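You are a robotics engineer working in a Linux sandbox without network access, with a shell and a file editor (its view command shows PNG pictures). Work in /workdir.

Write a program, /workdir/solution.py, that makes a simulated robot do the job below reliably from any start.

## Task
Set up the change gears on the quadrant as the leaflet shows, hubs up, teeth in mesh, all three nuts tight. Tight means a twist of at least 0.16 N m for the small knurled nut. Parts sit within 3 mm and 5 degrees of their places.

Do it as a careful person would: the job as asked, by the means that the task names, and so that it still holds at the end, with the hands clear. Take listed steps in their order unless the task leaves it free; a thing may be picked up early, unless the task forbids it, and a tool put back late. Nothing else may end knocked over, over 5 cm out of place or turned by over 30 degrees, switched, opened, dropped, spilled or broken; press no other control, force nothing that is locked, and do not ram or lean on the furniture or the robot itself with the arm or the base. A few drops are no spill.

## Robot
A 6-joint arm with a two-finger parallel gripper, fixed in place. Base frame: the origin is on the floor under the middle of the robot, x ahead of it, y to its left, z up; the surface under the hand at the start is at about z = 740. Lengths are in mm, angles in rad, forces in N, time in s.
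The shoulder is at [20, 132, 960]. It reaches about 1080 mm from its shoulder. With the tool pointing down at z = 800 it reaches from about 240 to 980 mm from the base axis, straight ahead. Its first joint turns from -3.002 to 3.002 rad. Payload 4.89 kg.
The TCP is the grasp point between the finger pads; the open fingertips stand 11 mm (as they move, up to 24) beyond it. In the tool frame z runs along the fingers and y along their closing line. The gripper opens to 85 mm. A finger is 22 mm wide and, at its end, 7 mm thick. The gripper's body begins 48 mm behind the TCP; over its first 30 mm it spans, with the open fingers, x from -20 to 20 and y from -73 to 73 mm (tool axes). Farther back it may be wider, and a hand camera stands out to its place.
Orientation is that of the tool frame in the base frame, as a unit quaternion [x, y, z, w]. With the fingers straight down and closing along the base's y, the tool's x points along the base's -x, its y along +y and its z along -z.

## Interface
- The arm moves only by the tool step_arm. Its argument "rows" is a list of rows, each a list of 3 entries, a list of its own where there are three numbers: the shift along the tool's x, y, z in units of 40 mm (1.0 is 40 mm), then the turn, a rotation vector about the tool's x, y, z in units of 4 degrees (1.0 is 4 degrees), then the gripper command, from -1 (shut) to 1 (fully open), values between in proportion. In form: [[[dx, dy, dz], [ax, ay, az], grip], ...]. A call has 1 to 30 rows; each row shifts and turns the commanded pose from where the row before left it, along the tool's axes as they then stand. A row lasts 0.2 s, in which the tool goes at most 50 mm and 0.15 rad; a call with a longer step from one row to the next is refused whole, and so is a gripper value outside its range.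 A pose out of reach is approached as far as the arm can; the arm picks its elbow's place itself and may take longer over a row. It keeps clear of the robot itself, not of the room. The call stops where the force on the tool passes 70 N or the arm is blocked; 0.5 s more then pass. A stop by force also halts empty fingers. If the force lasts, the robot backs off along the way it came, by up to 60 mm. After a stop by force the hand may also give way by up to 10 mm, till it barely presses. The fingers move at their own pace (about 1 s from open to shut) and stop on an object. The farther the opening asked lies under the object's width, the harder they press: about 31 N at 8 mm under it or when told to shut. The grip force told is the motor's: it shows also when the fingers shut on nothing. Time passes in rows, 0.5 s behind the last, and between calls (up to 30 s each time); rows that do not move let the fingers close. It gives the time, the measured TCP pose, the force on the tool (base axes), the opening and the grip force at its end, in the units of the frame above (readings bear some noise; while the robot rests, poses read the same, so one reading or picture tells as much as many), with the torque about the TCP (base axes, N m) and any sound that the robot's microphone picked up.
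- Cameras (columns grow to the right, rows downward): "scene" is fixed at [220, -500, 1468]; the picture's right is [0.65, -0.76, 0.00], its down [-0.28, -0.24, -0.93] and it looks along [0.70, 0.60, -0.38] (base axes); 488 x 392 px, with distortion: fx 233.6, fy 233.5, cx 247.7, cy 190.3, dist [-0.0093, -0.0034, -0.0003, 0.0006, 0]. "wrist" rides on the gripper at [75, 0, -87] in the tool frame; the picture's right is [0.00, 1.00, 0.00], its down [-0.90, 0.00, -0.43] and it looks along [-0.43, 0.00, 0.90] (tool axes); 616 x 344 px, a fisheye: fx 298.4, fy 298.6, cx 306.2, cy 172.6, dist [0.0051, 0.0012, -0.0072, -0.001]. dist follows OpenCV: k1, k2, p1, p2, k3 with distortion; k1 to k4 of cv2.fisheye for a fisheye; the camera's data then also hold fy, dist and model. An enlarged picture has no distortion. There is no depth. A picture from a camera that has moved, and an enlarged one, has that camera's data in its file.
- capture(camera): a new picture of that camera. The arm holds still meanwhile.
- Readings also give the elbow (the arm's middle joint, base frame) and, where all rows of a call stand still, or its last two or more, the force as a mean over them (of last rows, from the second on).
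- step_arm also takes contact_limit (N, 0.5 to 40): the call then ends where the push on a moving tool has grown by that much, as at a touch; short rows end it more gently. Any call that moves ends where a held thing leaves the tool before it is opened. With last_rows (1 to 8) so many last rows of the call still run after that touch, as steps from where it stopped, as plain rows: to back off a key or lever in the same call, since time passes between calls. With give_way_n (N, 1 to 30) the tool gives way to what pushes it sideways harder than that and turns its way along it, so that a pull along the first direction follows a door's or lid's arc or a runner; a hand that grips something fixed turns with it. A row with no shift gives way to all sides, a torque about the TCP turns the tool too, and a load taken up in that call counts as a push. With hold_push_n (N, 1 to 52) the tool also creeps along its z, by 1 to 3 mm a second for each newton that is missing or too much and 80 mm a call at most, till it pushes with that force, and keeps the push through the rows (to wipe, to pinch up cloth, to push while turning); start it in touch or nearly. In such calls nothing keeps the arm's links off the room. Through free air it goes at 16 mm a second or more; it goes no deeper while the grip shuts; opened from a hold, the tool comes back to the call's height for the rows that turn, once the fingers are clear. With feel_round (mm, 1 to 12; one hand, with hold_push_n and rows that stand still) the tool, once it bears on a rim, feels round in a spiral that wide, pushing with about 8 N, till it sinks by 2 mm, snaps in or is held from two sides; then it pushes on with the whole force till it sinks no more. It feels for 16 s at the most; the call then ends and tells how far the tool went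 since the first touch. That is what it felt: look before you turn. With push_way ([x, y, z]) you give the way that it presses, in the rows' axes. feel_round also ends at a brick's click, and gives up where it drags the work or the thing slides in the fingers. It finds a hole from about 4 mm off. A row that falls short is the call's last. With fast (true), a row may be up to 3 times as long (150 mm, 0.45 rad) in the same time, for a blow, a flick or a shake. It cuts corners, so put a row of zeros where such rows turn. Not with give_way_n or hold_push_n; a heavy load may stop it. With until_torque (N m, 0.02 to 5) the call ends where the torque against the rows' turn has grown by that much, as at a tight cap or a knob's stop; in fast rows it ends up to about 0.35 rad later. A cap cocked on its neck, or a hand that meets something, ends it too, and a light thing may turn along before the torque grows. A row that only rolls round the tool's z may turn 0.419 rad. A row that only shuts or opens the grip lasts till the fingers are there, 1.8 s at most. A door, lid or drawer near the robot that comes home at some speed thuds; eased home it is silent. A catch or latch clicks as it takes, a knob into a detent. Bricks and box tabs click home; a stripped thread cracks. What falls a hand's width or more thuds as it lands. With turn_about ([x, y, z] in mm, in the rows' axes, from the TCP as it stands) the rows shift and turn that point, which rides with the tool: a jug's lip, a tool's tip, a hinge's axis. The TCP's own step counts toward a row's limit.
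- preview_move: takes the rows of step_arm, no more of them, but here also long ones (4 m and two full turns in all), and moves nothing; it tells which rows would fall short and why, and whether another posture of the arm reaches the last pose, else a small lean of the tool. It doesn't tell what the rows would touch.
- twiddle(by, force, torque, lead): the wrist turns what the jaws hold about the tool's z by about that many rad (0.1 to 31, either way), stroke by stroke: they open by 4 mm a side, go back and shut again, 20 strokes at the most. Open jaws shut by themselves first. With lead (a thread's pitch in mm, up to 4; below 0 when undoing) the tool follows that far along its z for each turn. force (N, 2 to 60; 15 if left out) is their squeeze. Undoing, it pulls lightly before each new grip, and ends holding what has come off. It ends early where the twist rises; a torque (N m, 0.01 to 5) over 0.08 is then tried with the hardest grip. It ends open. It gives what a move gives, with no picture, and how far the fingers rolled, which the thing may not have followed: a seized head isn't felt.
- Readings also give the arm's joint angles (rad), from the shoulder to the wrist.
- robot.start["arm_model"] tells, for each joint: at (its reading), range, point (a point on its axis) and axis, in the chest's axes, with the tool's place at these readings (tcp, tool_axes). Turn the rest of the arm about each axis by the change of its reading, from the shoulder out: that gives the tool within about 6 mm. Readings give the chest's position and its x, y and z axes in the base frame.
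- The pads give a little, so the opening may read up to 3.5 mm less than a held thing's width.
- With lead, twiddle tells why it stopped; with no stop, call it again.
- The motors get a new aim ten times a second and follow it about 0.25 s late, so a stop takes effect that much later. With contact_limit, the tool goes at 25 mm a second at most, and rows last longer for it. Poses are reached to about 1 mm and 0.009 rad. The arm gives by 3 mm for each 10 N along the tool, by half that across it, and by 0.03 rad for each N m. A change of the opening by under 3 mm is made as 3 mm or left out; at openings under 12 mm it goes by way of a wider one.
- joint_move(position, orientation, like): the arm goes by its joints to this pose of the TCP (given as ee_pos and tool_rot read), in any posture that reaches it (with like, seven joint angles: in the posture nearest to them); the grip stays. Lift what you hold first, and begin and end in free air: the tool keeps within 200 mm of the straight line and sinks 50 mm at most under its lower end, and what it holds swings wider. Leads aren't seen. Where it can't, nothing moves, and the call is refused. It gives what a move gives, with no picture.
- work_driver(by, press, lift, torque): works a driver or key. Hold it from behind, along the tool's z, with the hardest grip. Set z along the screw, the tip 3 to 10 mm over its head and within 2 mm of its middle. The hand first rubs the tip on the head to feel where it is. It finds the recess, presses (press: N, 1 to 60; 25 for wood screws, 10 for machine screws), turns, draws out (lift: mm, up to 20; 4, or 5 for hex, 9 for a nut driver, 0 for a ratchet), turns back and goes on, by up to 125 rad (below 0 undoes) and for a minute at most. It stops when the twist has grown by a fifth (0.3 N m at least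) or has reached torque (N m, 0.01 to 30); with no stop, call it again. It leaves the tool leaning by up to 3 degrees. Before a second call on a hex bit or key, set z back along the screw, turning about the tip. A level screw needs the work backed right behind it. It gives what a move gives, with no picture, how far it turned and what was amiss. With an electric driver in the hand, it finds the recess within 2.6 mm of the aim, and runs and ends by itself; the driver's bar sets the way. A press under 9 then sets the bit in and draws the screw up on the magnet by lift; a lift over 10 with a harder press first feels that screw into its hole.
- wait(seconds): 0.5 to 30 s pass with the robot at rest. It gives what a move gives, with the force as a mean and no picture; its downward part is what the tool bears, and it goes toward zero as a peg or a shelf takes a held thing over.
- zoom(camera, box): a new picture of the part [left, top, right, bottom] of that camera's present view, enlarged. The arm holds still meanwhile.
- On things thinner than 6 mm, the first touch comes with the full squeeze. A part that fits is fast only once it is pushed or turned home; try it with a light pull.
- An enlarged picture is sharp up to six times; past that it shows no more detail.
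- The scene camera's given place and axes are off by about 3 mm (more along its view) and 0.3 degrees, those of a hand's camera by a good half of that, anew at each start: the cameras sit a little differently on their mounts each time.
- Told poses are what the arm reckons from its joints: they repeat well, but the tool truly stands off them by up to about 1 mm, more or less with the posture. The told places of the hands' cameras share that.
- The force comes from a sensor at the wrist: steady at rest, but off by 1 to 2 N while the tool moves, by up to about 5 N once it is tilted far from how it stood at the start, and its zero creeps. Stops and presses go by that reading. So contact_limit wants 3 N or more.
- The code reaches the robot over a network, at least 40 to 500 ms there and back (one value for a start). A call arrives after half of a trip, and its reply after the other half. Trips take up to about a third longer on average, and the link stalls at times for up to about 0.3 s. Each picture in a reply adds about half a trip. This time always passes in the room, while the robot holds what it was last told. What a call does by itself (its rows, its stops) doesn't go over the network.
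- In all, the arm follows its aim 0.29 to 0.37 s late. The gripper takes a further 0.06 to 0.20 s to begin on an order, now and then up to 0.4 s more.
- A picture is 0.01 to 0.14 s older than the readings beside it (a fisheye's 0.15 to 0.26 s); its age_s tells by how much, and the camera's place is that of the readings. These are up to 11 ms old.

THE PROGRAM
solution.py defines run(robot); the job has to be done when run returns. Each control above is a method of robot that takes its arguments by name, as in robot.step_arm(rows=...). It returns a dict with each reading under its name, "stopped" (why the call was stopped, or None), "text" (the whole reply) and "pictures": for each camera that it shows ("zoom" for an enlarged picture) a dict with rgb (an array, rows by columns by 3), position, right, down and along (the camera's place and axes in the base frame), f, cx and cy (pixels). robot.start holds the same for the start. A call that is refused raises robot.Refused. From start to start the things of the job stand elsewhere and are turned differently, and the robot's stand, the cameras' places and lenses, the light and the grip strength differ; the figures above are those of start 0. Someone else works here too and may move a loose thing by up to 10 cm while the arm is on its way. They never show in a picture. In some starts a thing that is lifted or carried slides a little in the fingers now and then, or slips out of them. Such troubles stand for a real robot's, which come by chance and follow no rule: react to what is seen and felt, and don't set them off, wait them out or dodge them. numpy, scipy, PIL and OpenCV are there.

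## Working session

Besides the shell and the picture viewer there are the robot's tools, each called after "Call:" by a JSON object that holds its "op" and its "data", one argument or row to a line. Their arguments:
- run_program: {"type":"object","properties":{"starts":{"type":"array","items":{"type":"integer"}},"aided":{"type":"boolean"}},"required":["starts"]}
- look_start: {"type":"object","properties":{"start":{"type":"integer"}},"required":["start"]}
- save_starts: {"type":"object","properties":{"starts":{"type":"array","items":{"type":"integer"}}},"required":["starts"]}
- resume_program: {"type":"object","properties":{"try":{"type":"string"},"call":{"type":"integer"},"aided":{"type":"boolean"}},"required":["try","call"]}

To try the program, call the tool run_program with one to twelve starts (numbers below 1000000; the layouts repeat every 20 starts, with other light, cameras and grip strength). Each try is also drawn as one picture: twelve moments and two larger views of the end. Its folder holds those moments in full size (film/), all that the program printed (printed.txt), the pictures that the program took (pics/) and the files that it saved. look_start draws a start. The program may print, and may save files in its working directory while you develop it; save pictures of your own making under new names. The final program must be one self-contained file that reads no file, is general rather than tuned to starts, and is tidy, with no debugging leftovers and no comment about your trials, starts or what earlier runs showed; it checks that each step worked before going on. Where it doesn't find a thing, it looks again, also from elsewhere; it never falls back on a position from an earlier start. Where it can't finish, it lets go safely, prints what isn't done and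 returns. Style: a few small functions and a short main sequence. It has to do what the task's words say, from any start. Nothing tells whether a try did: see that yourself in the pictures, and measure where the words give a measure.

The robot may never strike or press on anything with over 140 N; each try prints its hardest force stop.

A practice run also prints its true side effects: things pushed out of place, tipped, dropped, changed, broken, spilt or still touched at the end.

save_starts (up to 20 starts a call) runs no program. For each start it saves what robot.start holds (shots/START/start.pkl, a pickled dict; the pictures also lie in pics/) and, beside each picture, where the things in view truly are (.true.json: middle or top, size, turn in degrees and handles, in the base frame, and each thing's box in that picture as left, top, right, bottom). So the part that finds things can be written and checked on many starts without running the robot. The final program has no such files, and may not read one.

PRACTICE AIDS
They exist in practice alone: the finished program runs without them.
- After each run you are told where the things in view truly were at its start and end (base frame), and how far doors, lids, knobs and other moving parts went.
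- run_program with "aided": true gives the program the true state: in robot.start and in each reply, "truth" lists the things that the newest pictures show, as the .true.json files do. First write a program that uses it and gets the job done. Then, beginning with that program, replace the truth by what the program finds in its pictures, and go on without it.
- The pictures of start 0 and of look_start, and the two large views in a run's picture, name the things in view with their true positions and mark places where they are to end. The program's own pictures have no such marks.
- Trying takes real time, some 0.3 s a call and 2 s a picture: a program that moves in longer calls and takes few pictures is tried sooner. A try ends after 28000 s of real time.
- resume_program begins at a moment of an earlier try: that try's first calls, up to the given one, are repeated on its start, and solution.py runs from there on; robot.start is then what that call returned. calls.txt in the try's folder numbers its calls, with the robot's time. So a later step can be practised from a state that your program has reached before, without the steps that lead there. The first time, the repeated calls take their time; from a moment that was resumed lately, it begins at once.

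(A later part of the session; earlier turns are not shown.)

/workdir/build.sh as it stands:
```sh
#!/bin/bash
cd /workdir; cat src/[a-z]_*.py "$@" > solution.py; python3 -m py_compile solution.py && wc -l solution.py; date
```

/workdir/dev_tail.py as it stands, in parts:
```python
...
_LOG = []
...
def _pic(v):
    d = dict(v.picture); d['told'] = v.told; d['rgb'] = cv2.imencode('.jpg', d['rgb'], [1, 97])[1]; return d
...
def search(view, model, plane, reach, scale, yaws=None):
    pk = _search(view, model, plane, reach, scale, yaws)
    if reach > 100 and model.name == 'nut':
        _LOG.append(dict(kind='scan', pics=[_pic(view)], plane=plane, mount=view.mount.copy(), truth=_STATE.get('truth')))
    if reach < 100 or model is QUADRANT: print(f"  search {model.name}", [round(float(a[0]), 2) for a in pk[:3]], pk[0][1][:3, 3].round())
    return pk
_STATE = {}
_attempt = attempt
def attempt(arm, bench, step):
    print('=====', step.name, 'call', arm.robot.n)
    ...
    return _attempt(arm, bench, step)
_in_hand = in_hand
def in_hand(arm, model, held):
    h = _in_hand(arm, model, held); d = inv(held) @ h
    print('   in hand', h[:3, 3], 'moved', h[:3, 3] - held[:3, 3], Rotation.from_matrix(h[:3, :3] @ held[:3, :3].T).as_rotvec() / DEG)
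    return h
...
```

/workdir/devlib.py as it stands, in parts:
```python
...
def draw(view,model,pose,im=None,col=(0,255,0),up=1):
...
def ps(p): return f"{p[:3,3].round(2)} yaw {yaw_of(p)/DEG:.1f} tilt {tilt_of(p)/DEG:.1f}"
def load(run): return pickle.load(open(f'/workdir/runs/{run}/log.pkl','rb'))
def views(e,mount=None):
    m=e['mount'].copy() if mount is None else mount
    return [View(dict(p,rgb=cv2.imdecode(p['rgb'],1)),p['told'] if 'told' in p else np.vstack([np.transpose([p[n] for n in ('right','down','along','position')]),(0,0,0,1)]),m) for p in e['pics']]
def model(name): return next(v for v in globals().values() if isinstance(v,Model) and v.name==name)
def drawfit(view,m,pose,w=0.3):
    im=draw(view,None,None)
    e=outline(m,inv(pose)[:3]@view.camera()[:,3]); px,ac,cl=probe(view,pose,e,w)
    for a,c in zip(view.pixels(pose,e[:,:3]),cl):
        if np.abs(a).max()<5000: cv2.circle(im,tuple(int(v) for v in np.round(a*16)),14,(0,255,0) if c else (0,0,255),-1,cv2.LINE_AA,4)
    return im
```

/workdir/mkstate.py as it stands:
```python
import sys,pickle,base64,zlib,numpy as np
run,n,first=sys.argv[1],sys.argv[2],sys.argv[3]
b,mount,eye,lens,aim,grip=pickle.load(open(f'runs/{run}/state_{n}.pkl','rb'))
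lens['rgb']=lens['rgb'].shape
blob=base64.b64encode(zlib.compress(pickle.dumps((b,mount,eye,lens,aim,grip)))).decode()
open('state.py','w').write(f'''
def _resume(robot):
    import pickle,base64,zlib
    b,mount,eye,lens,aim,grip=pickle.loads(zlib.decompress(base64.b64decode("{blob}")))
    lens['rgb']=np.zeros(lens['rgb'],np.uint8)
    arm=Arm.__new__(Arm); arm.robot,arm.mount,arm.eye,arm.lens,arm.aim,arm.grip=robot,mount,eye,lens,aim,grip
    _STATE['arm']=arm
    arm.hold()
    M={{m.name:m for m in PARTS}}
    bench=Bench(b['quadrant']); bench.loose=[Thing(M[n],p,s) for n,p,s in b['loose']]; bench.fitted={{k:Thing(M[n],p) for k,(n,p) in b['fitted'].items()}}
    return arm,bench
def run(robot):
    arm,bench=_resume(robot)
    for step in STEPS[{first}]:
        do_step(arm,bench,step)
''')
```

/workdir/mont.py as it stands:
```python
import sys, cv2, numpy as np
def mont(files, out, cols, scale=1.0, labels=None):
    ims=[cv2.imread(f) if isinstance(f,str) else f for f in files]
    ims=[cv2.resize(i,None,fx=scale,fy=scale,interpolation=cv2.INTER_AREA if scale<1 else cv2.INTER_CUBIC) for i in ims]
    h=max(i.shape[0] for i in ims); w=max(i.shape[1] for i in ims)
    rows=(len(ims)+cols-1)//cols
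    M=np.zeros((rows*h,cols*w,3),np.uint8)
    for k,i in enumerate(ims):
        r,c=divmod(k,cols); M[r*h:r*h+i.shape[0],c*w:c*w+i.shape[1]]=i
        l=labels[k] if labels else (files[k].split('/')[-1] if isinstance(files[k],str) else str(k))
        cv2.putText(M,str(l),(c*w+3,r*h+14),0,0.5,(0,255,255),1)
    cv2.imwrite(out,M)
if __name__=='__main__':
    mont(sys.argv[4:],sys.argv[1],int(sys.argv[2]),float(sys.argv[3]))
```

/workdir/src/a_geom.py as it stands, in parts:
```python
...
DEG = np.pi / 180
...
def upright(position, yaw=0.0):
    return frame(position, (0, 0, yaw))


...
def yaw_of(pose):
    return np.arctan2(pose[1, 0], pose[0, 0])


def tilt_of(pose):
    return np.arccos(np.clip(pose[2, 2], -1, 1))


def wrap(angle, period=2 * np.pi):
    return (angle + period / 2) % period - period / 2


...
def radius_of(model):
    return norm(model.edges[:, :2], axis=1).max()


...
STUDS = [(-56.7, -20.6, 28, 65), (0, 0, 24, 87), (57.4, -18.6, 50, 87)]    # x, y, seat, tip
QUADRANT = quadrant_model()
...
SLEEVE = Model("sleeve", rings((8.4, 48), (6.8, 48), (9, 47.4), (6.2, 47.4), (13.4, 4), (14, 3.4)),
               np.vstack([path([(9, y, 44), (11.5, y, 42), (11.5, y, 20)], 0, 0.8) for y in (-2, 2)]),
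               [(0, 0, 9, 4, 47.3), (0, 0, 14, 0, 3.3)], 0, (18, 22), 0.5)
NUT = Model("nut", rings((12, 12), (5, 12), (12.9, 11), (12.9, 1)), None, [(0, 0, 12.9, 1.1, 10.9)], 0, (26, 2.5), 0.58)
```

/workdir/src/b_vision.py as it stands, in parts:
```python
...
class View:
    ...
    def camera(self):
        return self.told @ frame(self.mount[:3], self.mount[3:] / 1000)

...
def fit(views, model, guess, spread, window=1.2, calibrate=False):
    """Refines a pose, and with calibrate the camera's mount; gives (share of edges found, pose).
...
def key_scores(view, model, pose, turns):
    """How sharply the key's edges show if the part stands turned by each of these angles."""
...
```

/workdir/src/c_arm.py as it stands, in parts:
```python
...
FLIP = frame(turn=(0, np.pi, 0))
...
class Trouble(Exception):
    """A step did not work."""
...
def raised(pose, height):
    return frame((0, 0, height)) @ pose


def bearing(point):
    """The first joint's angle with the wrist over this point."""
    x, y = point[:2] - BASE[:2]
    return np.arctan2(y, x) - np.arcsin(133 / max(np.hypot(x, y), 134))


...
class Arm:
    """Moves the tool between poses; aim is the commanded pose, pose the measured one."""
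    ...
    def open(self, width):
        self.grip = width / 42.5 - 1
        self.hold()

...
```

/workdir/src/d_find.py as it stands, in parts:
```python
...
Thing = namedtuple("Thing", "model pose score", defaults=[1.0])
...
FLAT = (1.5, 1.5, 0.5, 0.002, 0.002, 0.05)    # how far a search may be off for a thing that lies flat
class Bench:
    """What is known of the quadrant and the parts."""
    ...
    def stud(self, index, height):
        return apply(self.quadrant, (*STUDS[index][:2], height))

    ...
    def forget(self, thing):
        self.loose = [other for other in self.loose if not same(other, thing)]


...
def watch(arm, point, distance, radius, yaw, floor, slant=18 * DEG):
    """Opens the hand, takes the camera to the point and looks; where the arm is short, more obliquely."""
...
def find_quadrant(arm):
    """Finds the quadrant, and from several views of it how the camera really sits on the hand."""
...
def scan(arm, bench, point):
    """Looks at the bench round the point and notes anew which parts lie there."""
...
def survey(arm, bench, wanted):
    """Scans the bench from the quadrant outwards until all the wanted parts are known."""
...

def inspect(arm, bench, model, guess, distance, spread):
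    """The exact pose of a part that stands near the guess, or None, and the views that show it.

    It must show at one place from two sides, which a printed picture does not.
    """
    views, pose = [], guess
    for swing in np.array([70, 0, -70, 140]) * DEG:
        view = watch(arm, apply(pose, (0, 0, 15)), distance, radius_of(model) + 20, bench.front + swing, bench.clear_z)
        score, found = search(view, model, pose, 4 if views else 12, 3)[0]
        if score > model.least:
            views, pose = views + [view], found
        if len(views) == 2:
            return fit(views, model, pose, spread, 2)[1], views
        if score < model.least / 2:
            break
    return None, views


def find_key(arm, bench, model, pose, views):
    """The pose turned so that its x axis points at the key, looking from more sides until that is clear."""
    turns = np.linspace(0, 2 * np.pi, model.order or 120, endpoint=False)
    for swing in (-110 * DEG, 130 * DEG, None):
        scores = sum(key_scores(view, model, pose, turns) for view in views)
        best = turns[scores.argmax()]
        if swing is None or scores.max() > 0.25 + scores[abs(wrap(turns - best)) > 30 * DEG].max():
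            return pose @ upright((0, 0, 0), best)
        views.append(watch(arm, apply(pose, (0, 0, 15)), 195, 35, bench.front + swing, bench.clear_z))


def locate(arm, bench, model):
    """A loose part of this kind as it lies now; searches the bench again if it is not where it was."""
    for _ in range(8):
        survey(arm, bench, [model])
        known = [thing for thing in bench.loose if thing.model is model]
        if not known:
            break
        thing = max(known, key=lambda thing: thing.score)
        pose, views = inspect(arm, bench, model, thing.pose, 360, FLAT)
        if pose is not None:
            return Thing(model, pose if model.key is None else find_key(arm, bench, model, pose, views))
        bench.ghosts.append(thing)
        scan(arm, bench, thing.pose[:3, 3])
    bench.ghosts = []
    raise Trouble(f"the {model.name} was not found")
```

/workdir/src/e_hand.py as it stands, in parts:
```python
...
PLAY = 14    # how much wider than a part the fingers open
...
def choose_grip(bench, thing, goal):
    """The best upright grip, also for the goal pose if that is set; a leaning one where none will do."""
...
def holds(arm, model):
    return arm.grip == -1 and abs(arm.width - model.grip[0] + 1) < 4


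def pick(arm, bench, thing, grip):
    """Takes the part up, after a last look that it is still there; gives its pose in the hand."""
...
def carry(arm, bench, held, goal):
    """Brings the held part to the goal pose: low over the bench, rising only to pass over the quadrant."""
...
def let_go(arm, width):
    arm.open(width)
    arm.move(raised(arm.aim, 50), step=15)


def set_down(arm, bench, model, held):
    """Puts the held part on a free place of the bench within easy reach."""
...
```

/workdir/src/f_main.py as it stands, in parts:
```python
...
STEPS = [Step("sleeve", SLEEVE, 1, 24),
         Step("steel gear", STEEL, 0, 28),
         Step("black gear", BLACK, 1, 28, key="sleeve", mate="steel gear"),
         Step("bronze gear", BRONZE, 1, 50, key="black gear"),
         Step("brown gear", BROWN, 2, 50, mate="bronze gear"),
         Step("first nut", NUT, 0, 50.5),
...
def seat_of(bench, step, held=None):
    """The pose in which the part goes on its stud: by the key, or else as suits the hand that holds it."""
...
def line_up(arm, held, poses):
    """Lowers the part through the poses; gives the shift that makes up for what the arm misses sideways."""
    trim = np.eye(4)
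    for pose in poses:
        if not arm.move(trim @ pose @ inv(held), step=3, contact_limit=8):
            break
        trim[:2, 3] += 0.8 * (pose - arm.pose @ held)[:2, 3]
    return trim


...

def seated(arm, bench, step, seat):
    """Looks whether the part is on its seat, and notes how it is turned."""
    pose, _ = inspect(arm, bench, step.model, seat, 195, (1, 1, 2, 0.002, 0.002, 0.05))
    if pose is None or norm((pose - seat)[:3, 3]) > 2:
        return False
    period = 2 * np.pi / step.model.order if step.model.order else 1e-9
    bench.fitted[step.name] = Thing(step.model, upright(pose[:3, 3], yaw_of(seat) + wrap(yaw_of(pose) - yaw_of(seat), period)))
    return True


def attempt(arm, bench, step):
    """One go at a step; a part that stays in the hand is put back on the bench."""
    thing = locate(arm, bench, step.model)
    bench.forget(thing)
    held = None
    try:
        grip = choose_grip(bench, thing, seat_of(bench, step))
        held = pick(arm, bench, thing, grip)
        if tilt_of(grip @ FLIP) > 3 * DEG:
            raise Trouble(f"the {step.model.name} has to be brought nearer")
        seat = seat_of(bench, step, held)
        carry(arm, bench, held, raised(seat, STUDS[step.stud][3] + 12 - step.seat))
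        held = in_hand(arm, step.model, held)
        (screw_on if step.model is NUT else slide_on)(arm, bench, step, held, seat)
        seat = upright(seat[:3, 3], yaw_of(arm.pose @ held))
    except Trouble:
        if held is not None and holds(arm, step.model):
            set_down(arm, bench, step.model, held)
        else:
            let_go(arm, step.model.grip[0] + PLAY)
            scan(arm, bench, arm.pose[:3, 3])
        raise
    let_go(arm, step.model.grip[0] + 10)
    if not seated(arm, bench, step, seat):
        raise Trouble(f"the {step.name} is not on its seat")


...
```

Call:
{"op": "run_program", "data": {
  "starts": [42],
  "aided": true
}}

```text
start 42: the program crashed; ended at 590 s after 180 calls; force stops 0; side effects: none; picture: runs/010_start42/film.png
truly, at the start (base frame, mm): keyed sleeve middle [527.0, -490.0, 764.0], turned -33.0 degrees; bright steel gear middle [726.0, -287.0, 751.0], turned 134.0 degrees; black keyed gear middle [518.0, -645.0, 751.0], turned -41.0 degrees; bronze keyed gear middle [894.0, -347.0, 751.0], turned -95.0 degrees; brown fibre gear middle [908.0, -206.0, 751.0], turned 18.0 degrees; small knurled nut middle [545.0, -335.0, 746.0], turned 156.0 degrees; small knurled nut middle [582.0, -386.0, 746.0], turned -119.0 degrees; small knurled nut middle [452.0, -546.0, 746.0], turned 117.0 degrees
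truly, at the end (base frame, mm): black keyed gear middle [518.0, -645.0, 751.0], turned -41.0 degrees; small knurled nut middle [452.0, -546.0, 746.0], turned 117.0 degrees; gear grease tin middle [601.0, -1025.0, 775.0], turned -35.0 degrees
 force: [0.65, -0.12, 0.09]
 [70] t178.2 step_arm {} p[695.7, -389.6, 853.9] F[0.3, 0.0, -1.7] M[0.01, 0.01, 0.0] w30.1 g28.0 mean force: [0.66, -0.33, -1.89]
  search steel gear [0.54] [ 696. -390.  817.]
  fit#13 steel gear 0.77 [ 696.37 -390.4   816.65] yaw -64.5 tilt 0.3 
   in hand [-0.74  0.   37.26] moved [-0.31  0.12  0.62] [ 0.19  0.4  -0.18]
 [72] t180.5 step_arm {'contact_limit': 8} p[695.2, -389.1, 844.9] F[0.9, -0.3, -1.9] M[0.05, 0.09, 0.01] w30.1 g28.0 
 [73] t182.1 step_arm {'contact_limit': 8} p[695.8, -389.8, 837.6] F[0.4, 0.0, -1.9] M[0.01, 0.05, 0.0] w30.1 g28.0 
 [74] t183.5 step_arm {'contact_limit': 8} p[695.9, -388.5, 833.8] F[0.4, -0.5, -2.3] M[0.07, 0.05, 0.01] w30.1 g28.3 
 [75] t184.9 step_arm {'contact_limit': 8} p[695.8, -390.1, 830.7] F[0.5, 0.1, -1.4] M[0.0, 0.05, 0.01] w30.1 g27.7 
 [76] t187.1 step_arm {'contact_limit': 8} p[695.6, -389.5, 820.6] F[1.1, -0.8, -1.7] M[0.07, 0.11, 0.0] w30.1 g27.8 
 [77] t188.5 step_arm {'contact_limit': 8} p[695.7, -389.6, 817.8] F[0.5, -0.4, -1.8] M[0.05, 0.04, 0.0] w30.1 g27.6 
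 [78] t191.3 step_arm {'contact_limit': 8} p[695.9, -389.7, 805.3] F[-0.1, 1.0, 5.5] M[0.02, 0.16, 0.0] w30.1 g27.6 
  search steel gear [0.85] [ 697. -390.  768.]
  search steel gear [0.72] [ 696. -391.  768.]
  fit#14 steel gear 0.79 [ 696.08 -390.41  770.12] yaw -64.8 tilt 0.1 
steel gear: the steel gear is not on its seat
===== steel gear call 84
steel gear: the steel gear was not found
===== steel gear call 108
steel gear: the steel gear was not found
===== steel gear call 132
steel gear: the steel gear was not found
===== steel gear call 156
steel gear: the steel gear was not found
cpu 199
Traceback (most recent call last):
  File "solution.py", line 830, in run
    try: _run(_Spy(robot))
         ~~~~^^^^^^^^^^^^^
  File "solution.py", line 780, in run
    do_step(arm, bench, step)
    ~~~~~~~^^^^^^^^^^^^^^^^^^
  File "solution.py", line 768, in do_step
    return attempt(arm, bench, step)
  File "solution.py", line 807, in attempt
    return _attempt(arm, bench, step)
  File "solution.py", line 740, in attempt
    thing = locate(arm, bench, step.model)
  File "solution.py", line 536, in locate
    raise Trouble(f"the {model.name} was not found")
<run_path>.Trouble: the steel gear was not found
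```

```bash
cd /workdir; cut -c1-200 runs/010_start42/printed.txt | head -42; cat > t2.py <<'E'
from devlib import *
L=load('010_start42')
ims=[]
for i in (14,10):
    e=L[i]; print(e['model']); ims+=[drawfit(v,model(e['model']),e['pose']) for v in views(e)]
    for v in views(e): print(ps(fit([v],model(e['model']),e['pose'],(2,2,5,.002,.002,.05))[1]))
mont(ims,'v/a.png',2)
E
python3 t2.py
```

```text
  search quadrant [0.5, 0.3, 0.28] [ 667. -443.  740.]
  search quadrant [0.7] [ 670. -442.  740.]
  fit#0 quadrant 0.42 [ 670.92 -445.03  739.01] yaw -135.1 tilt 0.3 [-1.62  1.51 -0.83 -3.54  2.06  2.76]
 [25] t61.7 step_arm {'contact_limit': 3} p[670.6, -445.3, 850.0] F[0.7, -0.7, 0.7] M[0.08, 0.05, 0.02] w3.7 g0.1 stopped in row 12: TOUCH
  fit#1 quadrant 0.42 [ 670.91 -445.02  739.6 ] yaw -135.1 tilt 0.3 [-1.64  1.76 -1.35 -3.58  2.17  2.85]
===== sleeve call 36
  search sleeve [0.93, 0.15, 0.07] [ 527. -489.  740.]
  search sleeve [0.89] [ 527. -490.  740.]
  fit#7 sleeve 0.68 [ 526.33 -489.38  741.62] yaw -45.0 tilt 0.0 
  search sleeve [0.82] [ 526. -489.  742.]
  fit#8 sleeve 0.84 [ 526.24 -489.44  740.9 ] yaw 174.0 tilt 0.0 
 [44] t120.4 step_arm {'contact_limit': 6} p[526.3, -489.1, 787.4] F[0.0, -0.4, 0.5] M[0.06, -0.03, 0.01] w31.9 g0.1 
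 [45] t122.4 step_arm {} p[526.3, -489.1, 787.4] F[0.0, -0.1, 0.7] M[0.04, -0.05, 0.01] w18.0 g28.0 mean force: [0.08, -0.27, 0.63]
 [46] t126.6 step_arm {} p[671.8, -444.6, 885.5] F[0.2, -0.4, -0.5] M[0.05, 0.0, 0.0] w18.0 g27.5 mean force: [0.33, -0.48, -0.54]
  search sleeve [0.69] [ 672. -445.  839.]
  fit#9 sleeve 0.79 [ 671.81 -444.81  838.65] yaw 154.6 tilt 0.3 
   in hand [ 0.06 -0.13 46.85] moved [-0.03  0.25  0.36] [ 0.21  0.13 -0.  ]
 [48] t129.0 step_arm {'contact_limit': 8} p[670.9, -445.3, 876.6] F[0.6, -0.4, -0.7] M[0.06, 0.06, 0.0] w18.0 g27.7 
 [49] t130.6 step_arm {'contact_limit': 8} p[671.6, -444.6, 869.2] F[0.4, -0.5, -0.6] M[0.1, 0.03, -0.01] w18.0 g27.9 
 [50] t132.1 step_arm {'contact_limit': 8} p[671.0, -445.5, 865.6] F[0.4, 0.2, -0.4] M[-0.02, 0.02, 0.0] w18.0 g27.6 
 [51] t133.5 step_arm {'contact_limit': 8} p[671.3, -444.1, 862.3] F[0.1, -0.2, -0.4] M[0.03, -0.02, 0.0] w18.0 g28.3 
 [52] t138.3 step_arm {'contact_limit': 8} p[671.5, -444.9, 826.4] F[0.3, -0.6, -0.8] M[0.07, 0.03, 0.01] w18.0 g28.4 
 [53] t139.7 step_arm {'contact_limit': 8} p[671.2, -444.8, 823.4] F[0.4, -0.5, -0.7] M[0.08, 0.05, 0.01] w18.0 g27.3 
 [54] t142.7 step_arm {'contact_limit': 8} p[671.2, -444.7, 811.4] F[0.3, -0.6, 0.7] M[0.08, 0.02, 0.0] w18.0 g27.6 stopped in row 9: TOUCH
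  search sleeve [0.66, 0.17, 0.09] [ 671. -445.  764.]
  search sleeve [0.65] [ 671. -445.  764.]
  fit#10 sleeve 0.69 [ 671.13 -445.15  764.31] yaw 154.6 tilt 0.0 
===== steel gear call 60
  search steel gear [0.82] [ 725. -286.  740.]
  search steel gear [0.92] [ 725. -287.  740.]
  fit#11 steel gear 0.85 [ 724.69 -286.28  741.27] yaw -45.8 tilt 0.0 
  search steel gear [0.63] [ 724. -286.  741.]
  fit#12 steel gear 0.83 [ 724.79 -286.33  740.66] yaw -45.7 tilt 0.1 
 [68] t172.0 step_arm {'contact_limit': 6} p[724.4, -285.9, 777.3] F[0.6, -0.4, 0.1] M[0.05, 0.07, -0.01] w44.3 g0.0 
 [69] t174.1 step_arm {} p[724.4, -285.8, 777.3] F[0.7, -0.1, 0.1] M[0.02, 0.14, -0.02] w30.1 g27.7 mean force: [0.65, -0.12, 0.09]
 [70] t178.2 step_arm {} p[695.7, -389.6, 853.9] F[0.3, 0.0, -1.7] M[0.01, 0.01, 0.0] w30.1 g28.0 mean force: [0.66, -0.33, -1.89]
  search steel gear [0.54] [ 696. -390.  817.]
  fit#13 steel gear 0.77 [ 696.37 -390.4   816.65] yaw -64.5 tilt 0.3 
   in hand [-0.74  0.   37.26] moved [-0.31  0.12  0.62] [ 0.19  0.4  -0.18]
 [72] t180.5 step_arm {'contact_limit': 8} p[695.2, -389.1, 844.9] F[0.9, -0.3, -1.9] M[0.05, 0.09, 0.01] w30.1 g28.0 
 [73] t182.1 step_arm {'contact_limit': 8} p[695.8, -389.8, 837.6] F[0.4, 0.0, -1.9] M[0.01, 0.05, 0.0] w30.1 g28.0 
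 [74] t183.5 step_arm {'contact_limit': 8} p[695.9, -388.5, 833.8] F[0.4, -0.5, -2.3] M[0.07, 0.05, 0.01] w30.1 g28.3 
steel gear
[ 696.5  -390.2   768.94] yaw -64.9 tilt 0.1
[ 696.36 -390.93  768.1 ] yaw -64.8 tilt 0.1
sleeve
[ 671.04 -445.24  765.05] yaw 154.6 tilt 0.0
[ 670.81 -444.92  764.79] yaw 154.6 tilt 0.1
```

View /workdir/v/a.png

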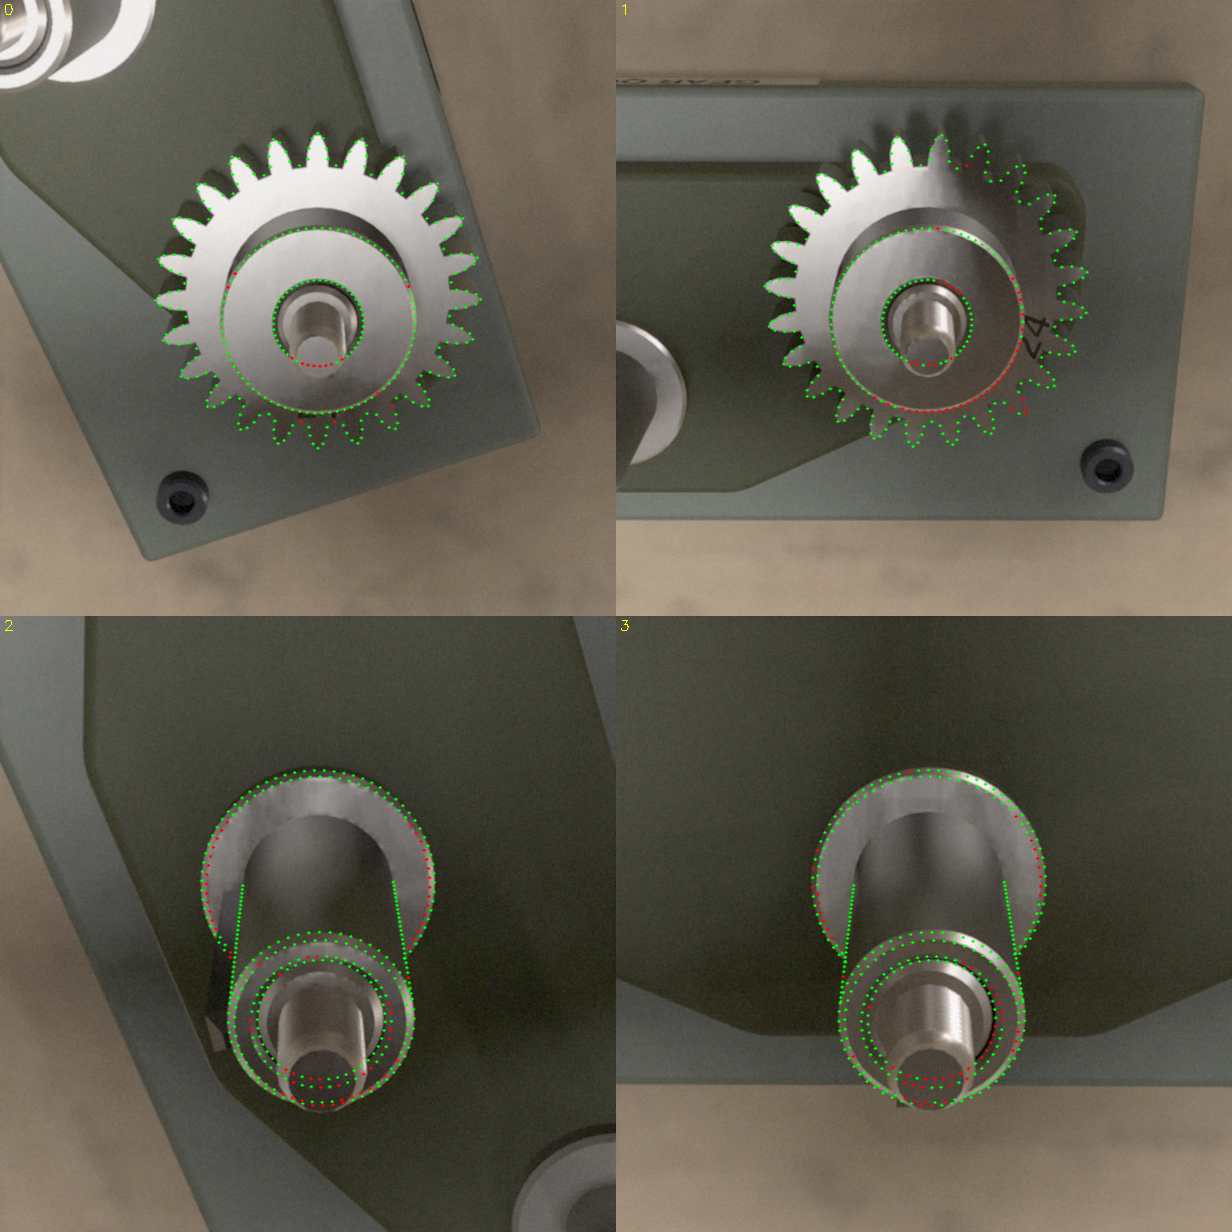

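```bash
cd /workdir && python3 - <<'E'
p='src/d_find.py'; s=open(p).read()
a=s.index('def inspect('); b=s.index('def find_key(')
s=s[:a]+'''def inspect(arm, bench, model, guesses, reach, distance):
    """The part that stands within reach mm of one of the guessed poses, or None.

    It must show at one place from two sides, which a printed picture does not.
    """
    views = []
    for swing in np.array([70, 0, -70, 140]) * DEG:
        middle = np.mean(guesses, 0)[:3, 3] + (0, 0, 15)
        view = watch(arm, middle, distance, radius_of(model) + 20, bench.front + swing, bench.clear_z)
        score, pose = max((search(view, model, guess, reach, 3)[0] for guess in guesses), key=lambda peak: peak[0])
        if score > model.least:
            views, guesses, reach = views + [view], [pose], 4
        if len(views) == 2:
            pose = fit(views, model, pose, FLAT, 2)[1]
            return Thing(model, pose if model.key is None else find_key(arm, bench, model, pose, views))
        if score < model.least / 2:
            return None


'''+s[b:]
s=s.replace('''        pose, views = inspect(arm, bench, model, thing.pose, 360, FLAT)
        if pose is not None:
            return Thing(model, pose if model.key is None else find_key(arm, bench, model, pose, views))
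''','''        found = inspect(arm, bench, model, [thing.pose], 12, 360)
        if found:
            bench.forget(thing)
            return found
''')
s=s.replace("        best = turns[scores.argmax()]\n","        best = turns[scores.argmax()]\n")
open(p,'w').write(s)

p='src/f_main.py'; s=open(p).read()
s=s[:s.index('def seated(')]
s=s.replace("+= 0.8 * (pose","+= 0.4 * (pose")
s+='''def on_stud(arm, bench, step):
    """The step's part if it shows on its stud, at whatever height; else None."""
    heights = np.arange(step.seat, STUDS[step.stud][3], 3)
    return inspect(arm, bench, step.model, [upright(bench.stud(step.stud, z)) for z in heights], 1.5, 210)


def fetch(arm, bench, step, thing):
    """Takes the part with an upright grip; one that lies too far off is first set down nearer."""
    grip = choose_grip(bench, thing, seat_of(bench, step))
    arm.held = thing.model, pick(arm, bench, thing, grip)


def attempt(arm, bench, step, thing):
    """One go at a step; a part that stays in the hand is put back on the bench."""
    held = None
    try:
        grip = choose_grip(bench, thing, seat_of(bench, step))
        held = pick(arm, bench, thing, grip)
        if tilt_of(grip @ FLIP) > 3 * DEG:
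            raise Trouble(f"the {step.model.name} has to be brought nearer")
        seat = seat_of(bench, step, held)
        carry(arm, bench, held, raised(seat, STUDS[step.stud][3] + 12 - step.seat))
        held = in_hand(arm, step.model, held)
        (screw_on if step.model is NUT else slide_on)(arm, bench, step, held, seat)
        let_go(arm, step.model.grip[0] + 10)
    except Trouble as trouble:
        print(f"{step.name}: {trouble}")
        if held is not None and holds(arm, step.model):
            set_down(arm, bench, step.model, held)
        else:
            let_go(arm, step.model.grip[0] + PLAY)
            scan(arm, bench, arm.pose[:3, 3])


def do_step(arm, bench, step):
    thing = None
    for _ in range(5):
        attempt(arm, bench, step, thing or locate(arm, bench, step.model))
        thing = on_stud(arm, bench, step)
        if thing and thing.pose[2, 3] < bench.z + step.seat + 4:
            bench.fitted[step.name] = thing
            return
    raise Trouble(f"the {step.name} could not be fitted")


def run(robot):
    arm = Arm(robot)
    bench = Bench(find_quadrant(arm))
    survey(arm, bench, [step.model for step in STEPS])
    for step in STEPS:
        do_step(arm, bench, step)
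'''
s=s[:s.index('def fetch(')]+s[s.index('def attempt('):]
open(p,'w').write(s)

p='dev_tail.py'; s=open(p).read()
s=s.replace("_attempt = attempt\ndef attempt(arm, bench, step):","_attempt = do_step\ndef do_step(arm, bench, step):")
s=s.replace("if reach < 100 or model is QUADRANT: print(","if 3 < reach < 100 or model is QUADRANT: print(")
s=s.replace("_in_hand = in_hand\n","""_find_key = find_key
def find_key(arm, bench, model, pose, views):
    p = _find_key(arm, bench, model, pose, views)
    turns = np.linspace(0, 2 * np.pi, model.order or 120, endpoint=False); sc = sum(key_scores(v, model, p, turns) for v in views)
    print('   key', round(yaw_of(p) / DEG, 1), len(views), sc[0].round(2), sc[abs(wrap(turns)) > 30 * DEG].max().round(2), [t['yaw'] for t in _STATE.get('truth') or [] if model.name.split()[0] in t['name']])
    return p
_in_hand = in_hand
""")
open(p,'w').write(s)
E
python3 mkstate.py 010_start42 84 "2:" && python3 - <<'E'
s=open('/workdir/state.py').read()
s=s.replace("    for step in STEPS[","    bench.fitted['steel gear']=on_stud(arm,bench,STEPS[1])\n    for step in STEPS[")
open('/workdir/state.py','w').write(s)
E
./build.sh state.py dev_tail.py
```

```text
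847 solution.py
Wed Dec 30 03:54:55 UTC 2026
```

Call:
{"op": "resume_program", "data": {
  "try": "010_start42",
  "call": 84,
  "aided": true
}}

```text
start 42: the program crashed; ended at 341 s after 55 calls; force stops 0; side effects: none; picture: runs/011_start42/film.png
truly, at the start (base frame, mm): keyed sleeve middle [527.0, -490.0, 764.0], turned -33.0 degrees; bright steel gear middle [726.0, -287.0, 751.0], turned 134.0 degrees; black keyed gear middle [518.0, -645.0, 751.0], turned -41.0 degrees; bronze keyed gear middle [894.0, -347.0, 751.0], turned -95.0 degrees; brown fibre gear middle [908.0, -206.0, 751.0], turned 18.0 degrees; small knurled nut middle [545.0, -335.0, 746.0], turned 156.0 degrees; small knurled nut middle [582.0, -386.0, 746.0], turned -119.0 degrees; small knurled nut middle [452.0, -546.0, 746.0], turned 117.0 degrees
truly, at the end (base frame, mm): keyed sleeve middle [672.0, -445.0, 788.0], turned -53.0 degrees; bright steel gear middle [697.0, -391.0, 779.0], turned 115.0 degrees; black keyed gear middle [636.0, -305.0, 751.0], turned 154.0 degrees; bronze keyed gear middle [894.0, -347.0, 751.0], turned -95.0 degrees; brown fibre gear middle [908.0, -206.0, 751.0], turned 18.0 degrees; small knurled nut middle [545.0, -335.0, 746.0], turned 156.0 degrees; small knurled nut middle [582.0, -386.0, 746.0], turned -119.0 degrees; small knurled nut middle [452.0, -546.0, 746.0], turned 117.0 degrees
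rm {} p[668.2, -445.1, 876.7] F[0.7, -0.1, -3.5] M[0.04, 0.09, -0.01] w29.4 g27.7 mean force: [0.69, -0.42, -3.39]
  search black gear [0.53] [ 669. -445.  839.]
  fit#6 black gear 0.71 [ 668.52 -445.48  838.45] yaw 154.4 tilt 0.3 
   in hand [-0.04 -0.2  38.25] moved [-0.13 -1.34  0.52] [0.01 0.2  0.27]
 [42] t305.2 step_arm {'contact_limit': 8} p[669.5, -444.5, 868.3] F[0.5, -0.4, -3.4] M[0.09, 0.06, 0.02] w29.4 g27.2 
 [43] t306.8 step_arm {'contact_limit': 8} p[670.0, -445.4, 861.3] F[0.9, -0.4, -3.2] M[0.05, 0.11, 0.01] w29.4 g28.7 
 [44] t308.2 step_arm {'contact_limit': 8} p[669.7, -445.0, 857.4] F[0.5, -0.1, -3.5] M[0.04, 0.07, 0.0] w29.4 g27.6 
 [45] t309.6 step_arm {'contact_limit': 8} p[670.6, -444.4, 854.1] F[0.3, -0.4, -3.5] M[0.08, 0.04, -0.01] w29.4 g27.6 
 [46] t311.8 step_arm {'contact_limit': 8} p[670.7, -444.6, 849.1] F[0.6, -0.6, -2.6] M[0.04, 0.02, 0.02] w29.4 g27.7 stopped in row 7: TOUCH
black gear: the black gear did not go down to its seat
 [47] t316.1 step_arm {} p[634.9, -303.2, 812.9] F[0.1, 0.0, -3.4] M[0.02, 0.01, 0.01] w29.4 g27.9 mean force: [0.52, -0.13, -3.56]
 [48] t321.0 step_arm {'contact_limit': 5} p[635.4, -304.2, 778.6] F[0.9, -0.1, -2.2] M[0.0, 0.11, 0.01] w29.4 g27.8 stopped in row 20: TOUCH
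  search black gear [0.87] [ 636. -304.  740.]
cpu 12
Traceback (most recent call last):
  File "solution.py", line 846, in run
    try: _run(_Spy(robot))
         ~~~~^^^^^^^^^^^^^
  File "solution.py", line 790, in run
    do_step(arm,bench,step)
    ~~~~~~~^^^^^^^^^^^^^^^^
  File "solution.py", line 817, in do_step
    return _attempt(arm, bench, step)
  File "solution.py", line 761, in do_step
    attempt(arm, bench, step, thing or locate(arm, bench, step.model))
                                       ~~~~~~^^^^^^^^^^^^^^^^^^^^^^^^
  File "solution.py", line 531, in locate
    found = inspect(arm, bench, model, [thing.pose], 12, 360)
  File "solution.py", line 501, in inspect
    view = watch(arm, middle, distance, radius_of(model) + 20, bench.front + swing, bench.clear_z)
  File "solution.py", line 416, in watch
    arm.travel(pose, floor)
    ~~~~~~~~~~^^^^^^^^^^^^^
  File "solution.py", line 365, in travel
    raise Trouble("the arm was stopped on its way")
<run_path>.Trouble: the arm was stopped on its way
```

```bash
cd /workdir; cut -c1-220 runs/011_start42/printed.txt | head -42; tail -5 runs/011_start42/calls.txt; ls runs/011_start42/pics | grep png | tr '\n' ' '
```

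```text
  search steel gear [0.52] [ 696. -390.  771.]
  fit#0 steel gear 0.79 [ 696.2  -390.47  769.01] yaw 10.1 tilt 0.0 
===== black gear call 5
  search black gear [0.55] [ 518. -644.  740.]
  search black gear [0.47] [ 517. -644.  740.]
  fit#1 black gear 0.72 [ 517.49 -644.45  741.31] yaw -31.2 tilt 0.0 
   key -41.2 2 1.89 0.23 [-41.0]
  search black gear [0.68] [ 518. -644.  741.]
  fit#2 black gear 0.78 [ 517.7  -644.19  740.5 ] yaw -41.3 tilt 0.1 
 [13] t234.7 step_arm {'contact_limit': 6} p[517.4, -644.7, 776.3] F[0.6, -0.4, -0.1] M[0.06, 0.05, 0.01] w45.0 g0.1 
 [14] t236.7 step_arm {} p[517.4, -644.6, 776.2] F[0.2, 0.8, 0.0] M[-0.02, 0.03, 0.0] w29.4 g28.1 mean force: [0.47, -0.11, 0.27]
 [15] t239.7 step_arm {} p[566.9, -580.2, 809.6] F[0.2, -0.2, -3.6] M[0.02, 0.0, 0.0] w29.4 g27.6 mean force: [0.1, -0.19, -3.57]
 [16] t246.7 step_arm {} p[670.9, -445.0, 873.9] F[-0.1, -0.5, -3.9] M[0.08, -0.04, -0.01] w29.4 g28.0 
 [17] t248.3 step_arm {} p[671.0, -445.0, 873.8] F[0.0, -0.2, -3.9] M[0.04, -0.03, -0.01] w29.4 g28.4 mean force: [0.06, -0.29, -3.77]
  search black gear [0.58] [ 671. -445.  838.]
  fit#3 black gear 0.75 [ 670.75 -445.21  837.92] yaw 154.7 tilt 0.3 
   in hand [ 0.33  0.01 35.88] moved [-0.07  0.04  0.18] [0.06 0.17 0.01]
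 [19] t251.2 step_arm {'contact_limit': 8} p[671.2, -445.1, 864.9] F[0.6, -0.1, -2.9] M[0.03, 0.06, 0.01] w29.4 g27.6 
 [20] t252.8 step_arm {'contact_limit': 8} p[671.3, -445.1, 858.6] F[0.7, -0.1, -3.3] M[0.01, 0.06, 0.0] w29.4 g27.9 
 [21] t254.2 step_arm {'contact_limit': 8} p[670.7, -444.3, 854.1] F[0.6, -0.5, -3.5] M[0.08, 0.05, 0.01] w29.4 g27.6 
 [22] t255.7 step_arm {'contact_limit': 8} p[671.6, -445.2, 851.4] F[0.1, -0.4, -3.7] M[0.07, 0.0, 0.01] w29.4 g27.7 
 [23] t257.8 step_arm {'contact_limit': 8} p[671.8, -445.4, 847.1] F[0.9, -0.7, -2.5] M[0.03, 0.03, 0.02] w29.4 g27.7 stopped in row 6: TOUCH
black gear: the black gear did not go down to its seat
 [24] t262.1 step_arm {} p[635.7, -302.7, 810.7] F[0.4, -0.1, -3.4] M[0.03, 0.05, 0.02] w29.4 g27.6 mean force: [0.63, -0.37, -3.58]
 [25] t266.9 step_arm {'contact_limit': 5} p[636.2, -302.7, 776.3] F[0.2, -0.3, -2.6] M[0.04, 0.0, 0.01] w29.4 g28.1 stopped in row 20: TOUCH
  search black gear [0.85] [ 636. -302.  740.]
  search black gear [0.9] [ 636. -304.  740.]
  fit#4 black gear 0.72 [ 635.38 -302.7   742.71] yaw 154.7 tilt 0.1 
   key 154.7 2 1.65 0.22 [155.0]
  search black gear [0.59] [ 636. -301.  743.]
  fit#5 black gear 0.82 [ 635.81 -302.29  740.87] yaw 154.7 tilt 0.2 
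 [37] t294.3 step_arm {'contact_limit': 6} p[634.6, -302.3, 778.5] F[0.4, -0.6, 0.0] M[0.09, 0.03, 0.0] w45.0 g0.0 
 [38] t296.3 step_arm {} p[634.4, -302.2, 778.6] F[0.5, -0.1, -0.1] M[0.01, -0.06, 0.02] w29.4 g28.0 mean force: [0.61, -0.25, 0.45]
 [39] t298.5 step_arm {} p[637.0, -311.2, 812.3] F[0.4, -0.1, -3.8] M[0.04, 0.03, 0.01] w29.4 g27.7 mean force: [0.4, -0.27, -3.73]
 [40] t302.3 step_arm {} p[668.2, -445.1, 876.7] F[0.7, -0.1, -3.5] M[0.04, 0.09, -0.01] w29.4 g27.7 mean force: [0.69, -0.42, -3.39]
  search black gear [0.53] [ 669. -445.  839.]
  fit#6 black gear 0.71 [ 668.52 -445.48  838.45] yaw 154.4 tilt 0.3 
   in hand [-0.04 -0.2  38.25] moved [-0.13 -1.34  0.52] [0.01 0.2  0.27]
 [42] t305.2 step_arm {'contact_limit': 8} p[669.5, -444.5, 868.3] F[0.5, -0.4, -3.4] M[0.09, 0.06, 0.02] w29.4 g27.2 
 [43] t306.8 step_arm {'contact_limit': 8} p[670.0, -445.4, 861.3] F[0.9, -0.4, -3.2] M[0.05, 0.11, 0.01] w29.4 g28.7 
 [44] t308.2 step_arm {'contact_limit': 8} p[669.7, -445.0, 857.4] F[0.5, -0.1, -3.5] M[0.04, 0.07, 0.0] w29.4 g27.6 
 [45] t309.6 step_arm {'contact_limit': 8} p[670.6, -444.4, 854.1] F[0.3, -0.4, -3.5] M[0.08, 0.04, -0.01] w29.4 g27.6 
135 330.0 s step_arm
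136 330.4 s zoom
137 336.1 s step_arm
138 336.4 s zoom
139 340.6 s step_arm
110_zoom.png 113_zoom.png 115_zoom.png 118_zoom.png 120_zoom.png 124_zoom.png 131_zoom.png 144_zoom.png 146_zoom.png 149_zoom.png 152_zoom.png 158_zoom.png 170_zoom.png 172_zoom.png 
```

```bash
cd /workdir && cat > t2.py <<'E'
from devlib import *
L=load('010_start42')
e=L[7]; vs=views(e); p=upright(e['pose'][:3,3],0)
turns=np.linspace(0,2*np.pi,120,endpoint=False)
for v in vs: print((key_scores(v,SLEEVE,p,turns)*100).round().astype(int)[::2], np.arctan2(*(v.camera()[:3,3]-p[:3,3])[1::-1])/DEG)
ims=[draw(v,None,None) for v in vs]+[draw(views(L[8])[0],None,None)]+[draw(v,SLEEVE,upright(e['pose'][:3,3],-33*DEG)) for v in vs]+[draw(views(L[9])[0],None,None)]
mont(ims,'v/a.png',3,0.8)
E
python3 t2.py
```

```text
[ 3  2  3  3  2  2  2  4  5  4  6  8 28  9  9 28 11 13 18 21 24 28 29 19 29 62 41 20 61 57 28 22 21 22 29 25 22 25 28 44 49 27 38 59 47 33 30 31 26 22 21 53 52 44 48 62 33 24 18  8] -154.77517983905244
[16  7  6 11  7  9 15 19 20 24 31 21 19 58 46 20 49 61 32 34 34 24 25 26 19 17 20 19 44 61 30 34 66 39 31 38 29 23 20 17 10 17 14 10 10 32  8  7  7  5  4  8  7  9 11  9  8  8  9  8] 134.94742138139935
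```

View /workdir/v/a.png

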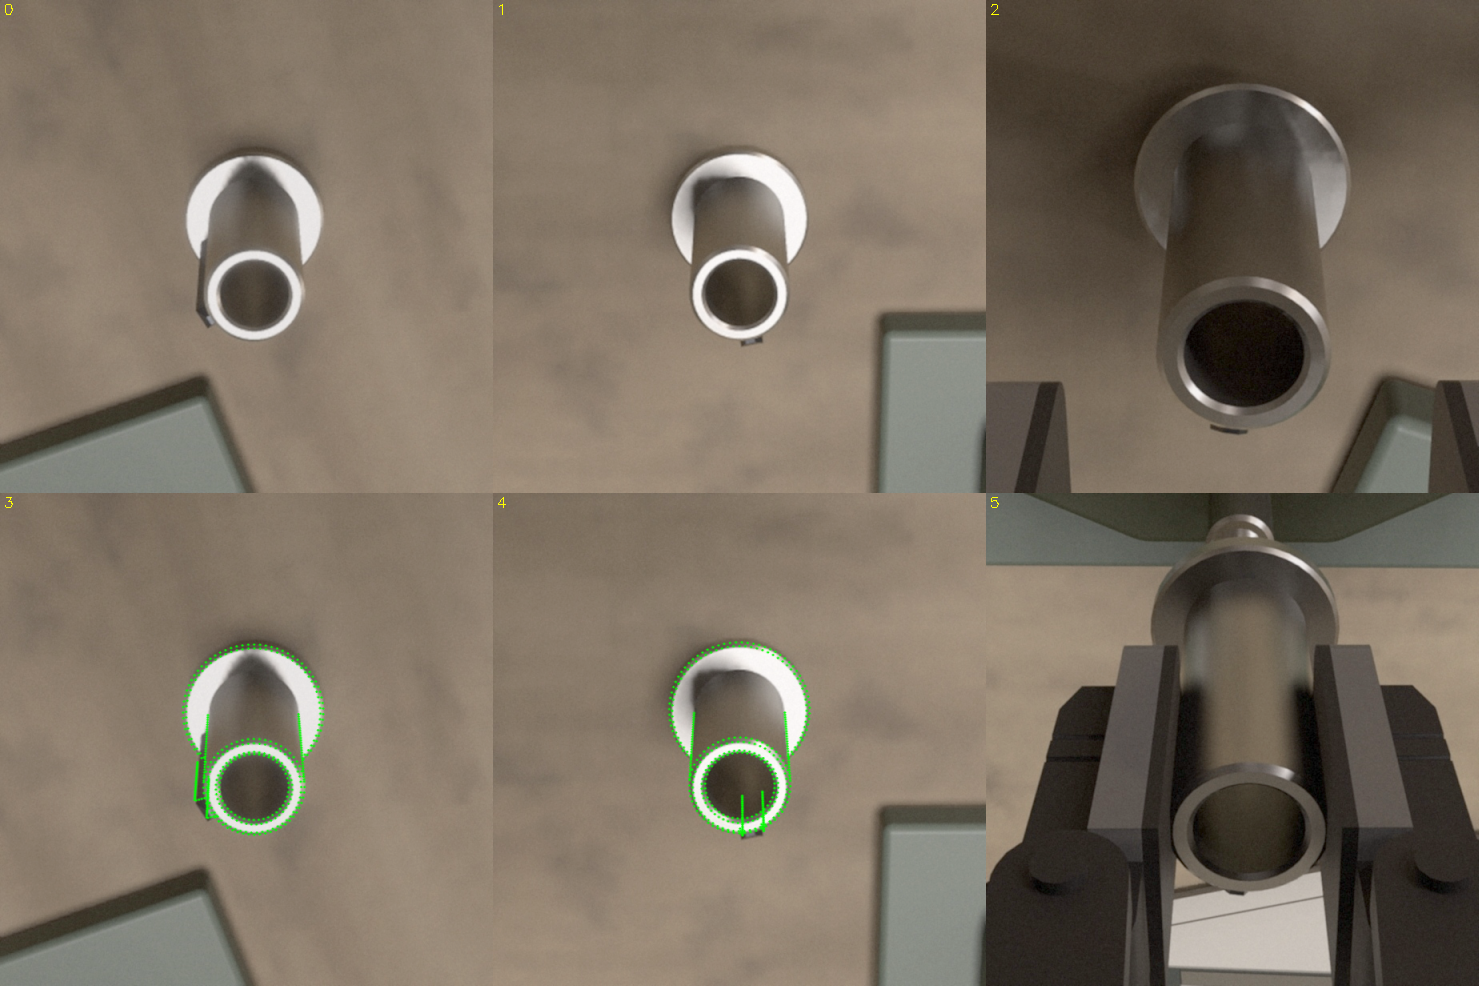

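```bash
cd /workdir && cat > exp3.py <<'E'

def run(robot):
    arm = Arm(robot)
    t = [t for t in robot.start['truth'] if 'sleeve' in t['name']]
    if not t: print('no sleeve'); return
    t = t[0]; p = np.array([*t['centre'][:2], 740.])
    out = []
    for d, slant, sw in [(300, 0, 0), (200, 0, 70), (300, 0, -70), (300, 18, 0), (300, 18, 110), (300, 18, -110)]:
        try:
            v = watch(arm, p + (0, 0, 30), d, 28, bearing(p) + sw * DEG, 900, slant * DEG)
            out.append((_pic(v), d, slant, sw))
        except Trouble as e: print(e, arm.reply['text'][-300:], arm.aim[:3, 3])
    _LOG.append(dict(kind='keys', out=out, p=p, yaw=t['yaw']))
E
./build.sh exp3.py dev_tail.py
```

```text
844 solution.py
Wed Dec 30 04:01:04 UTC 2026
```

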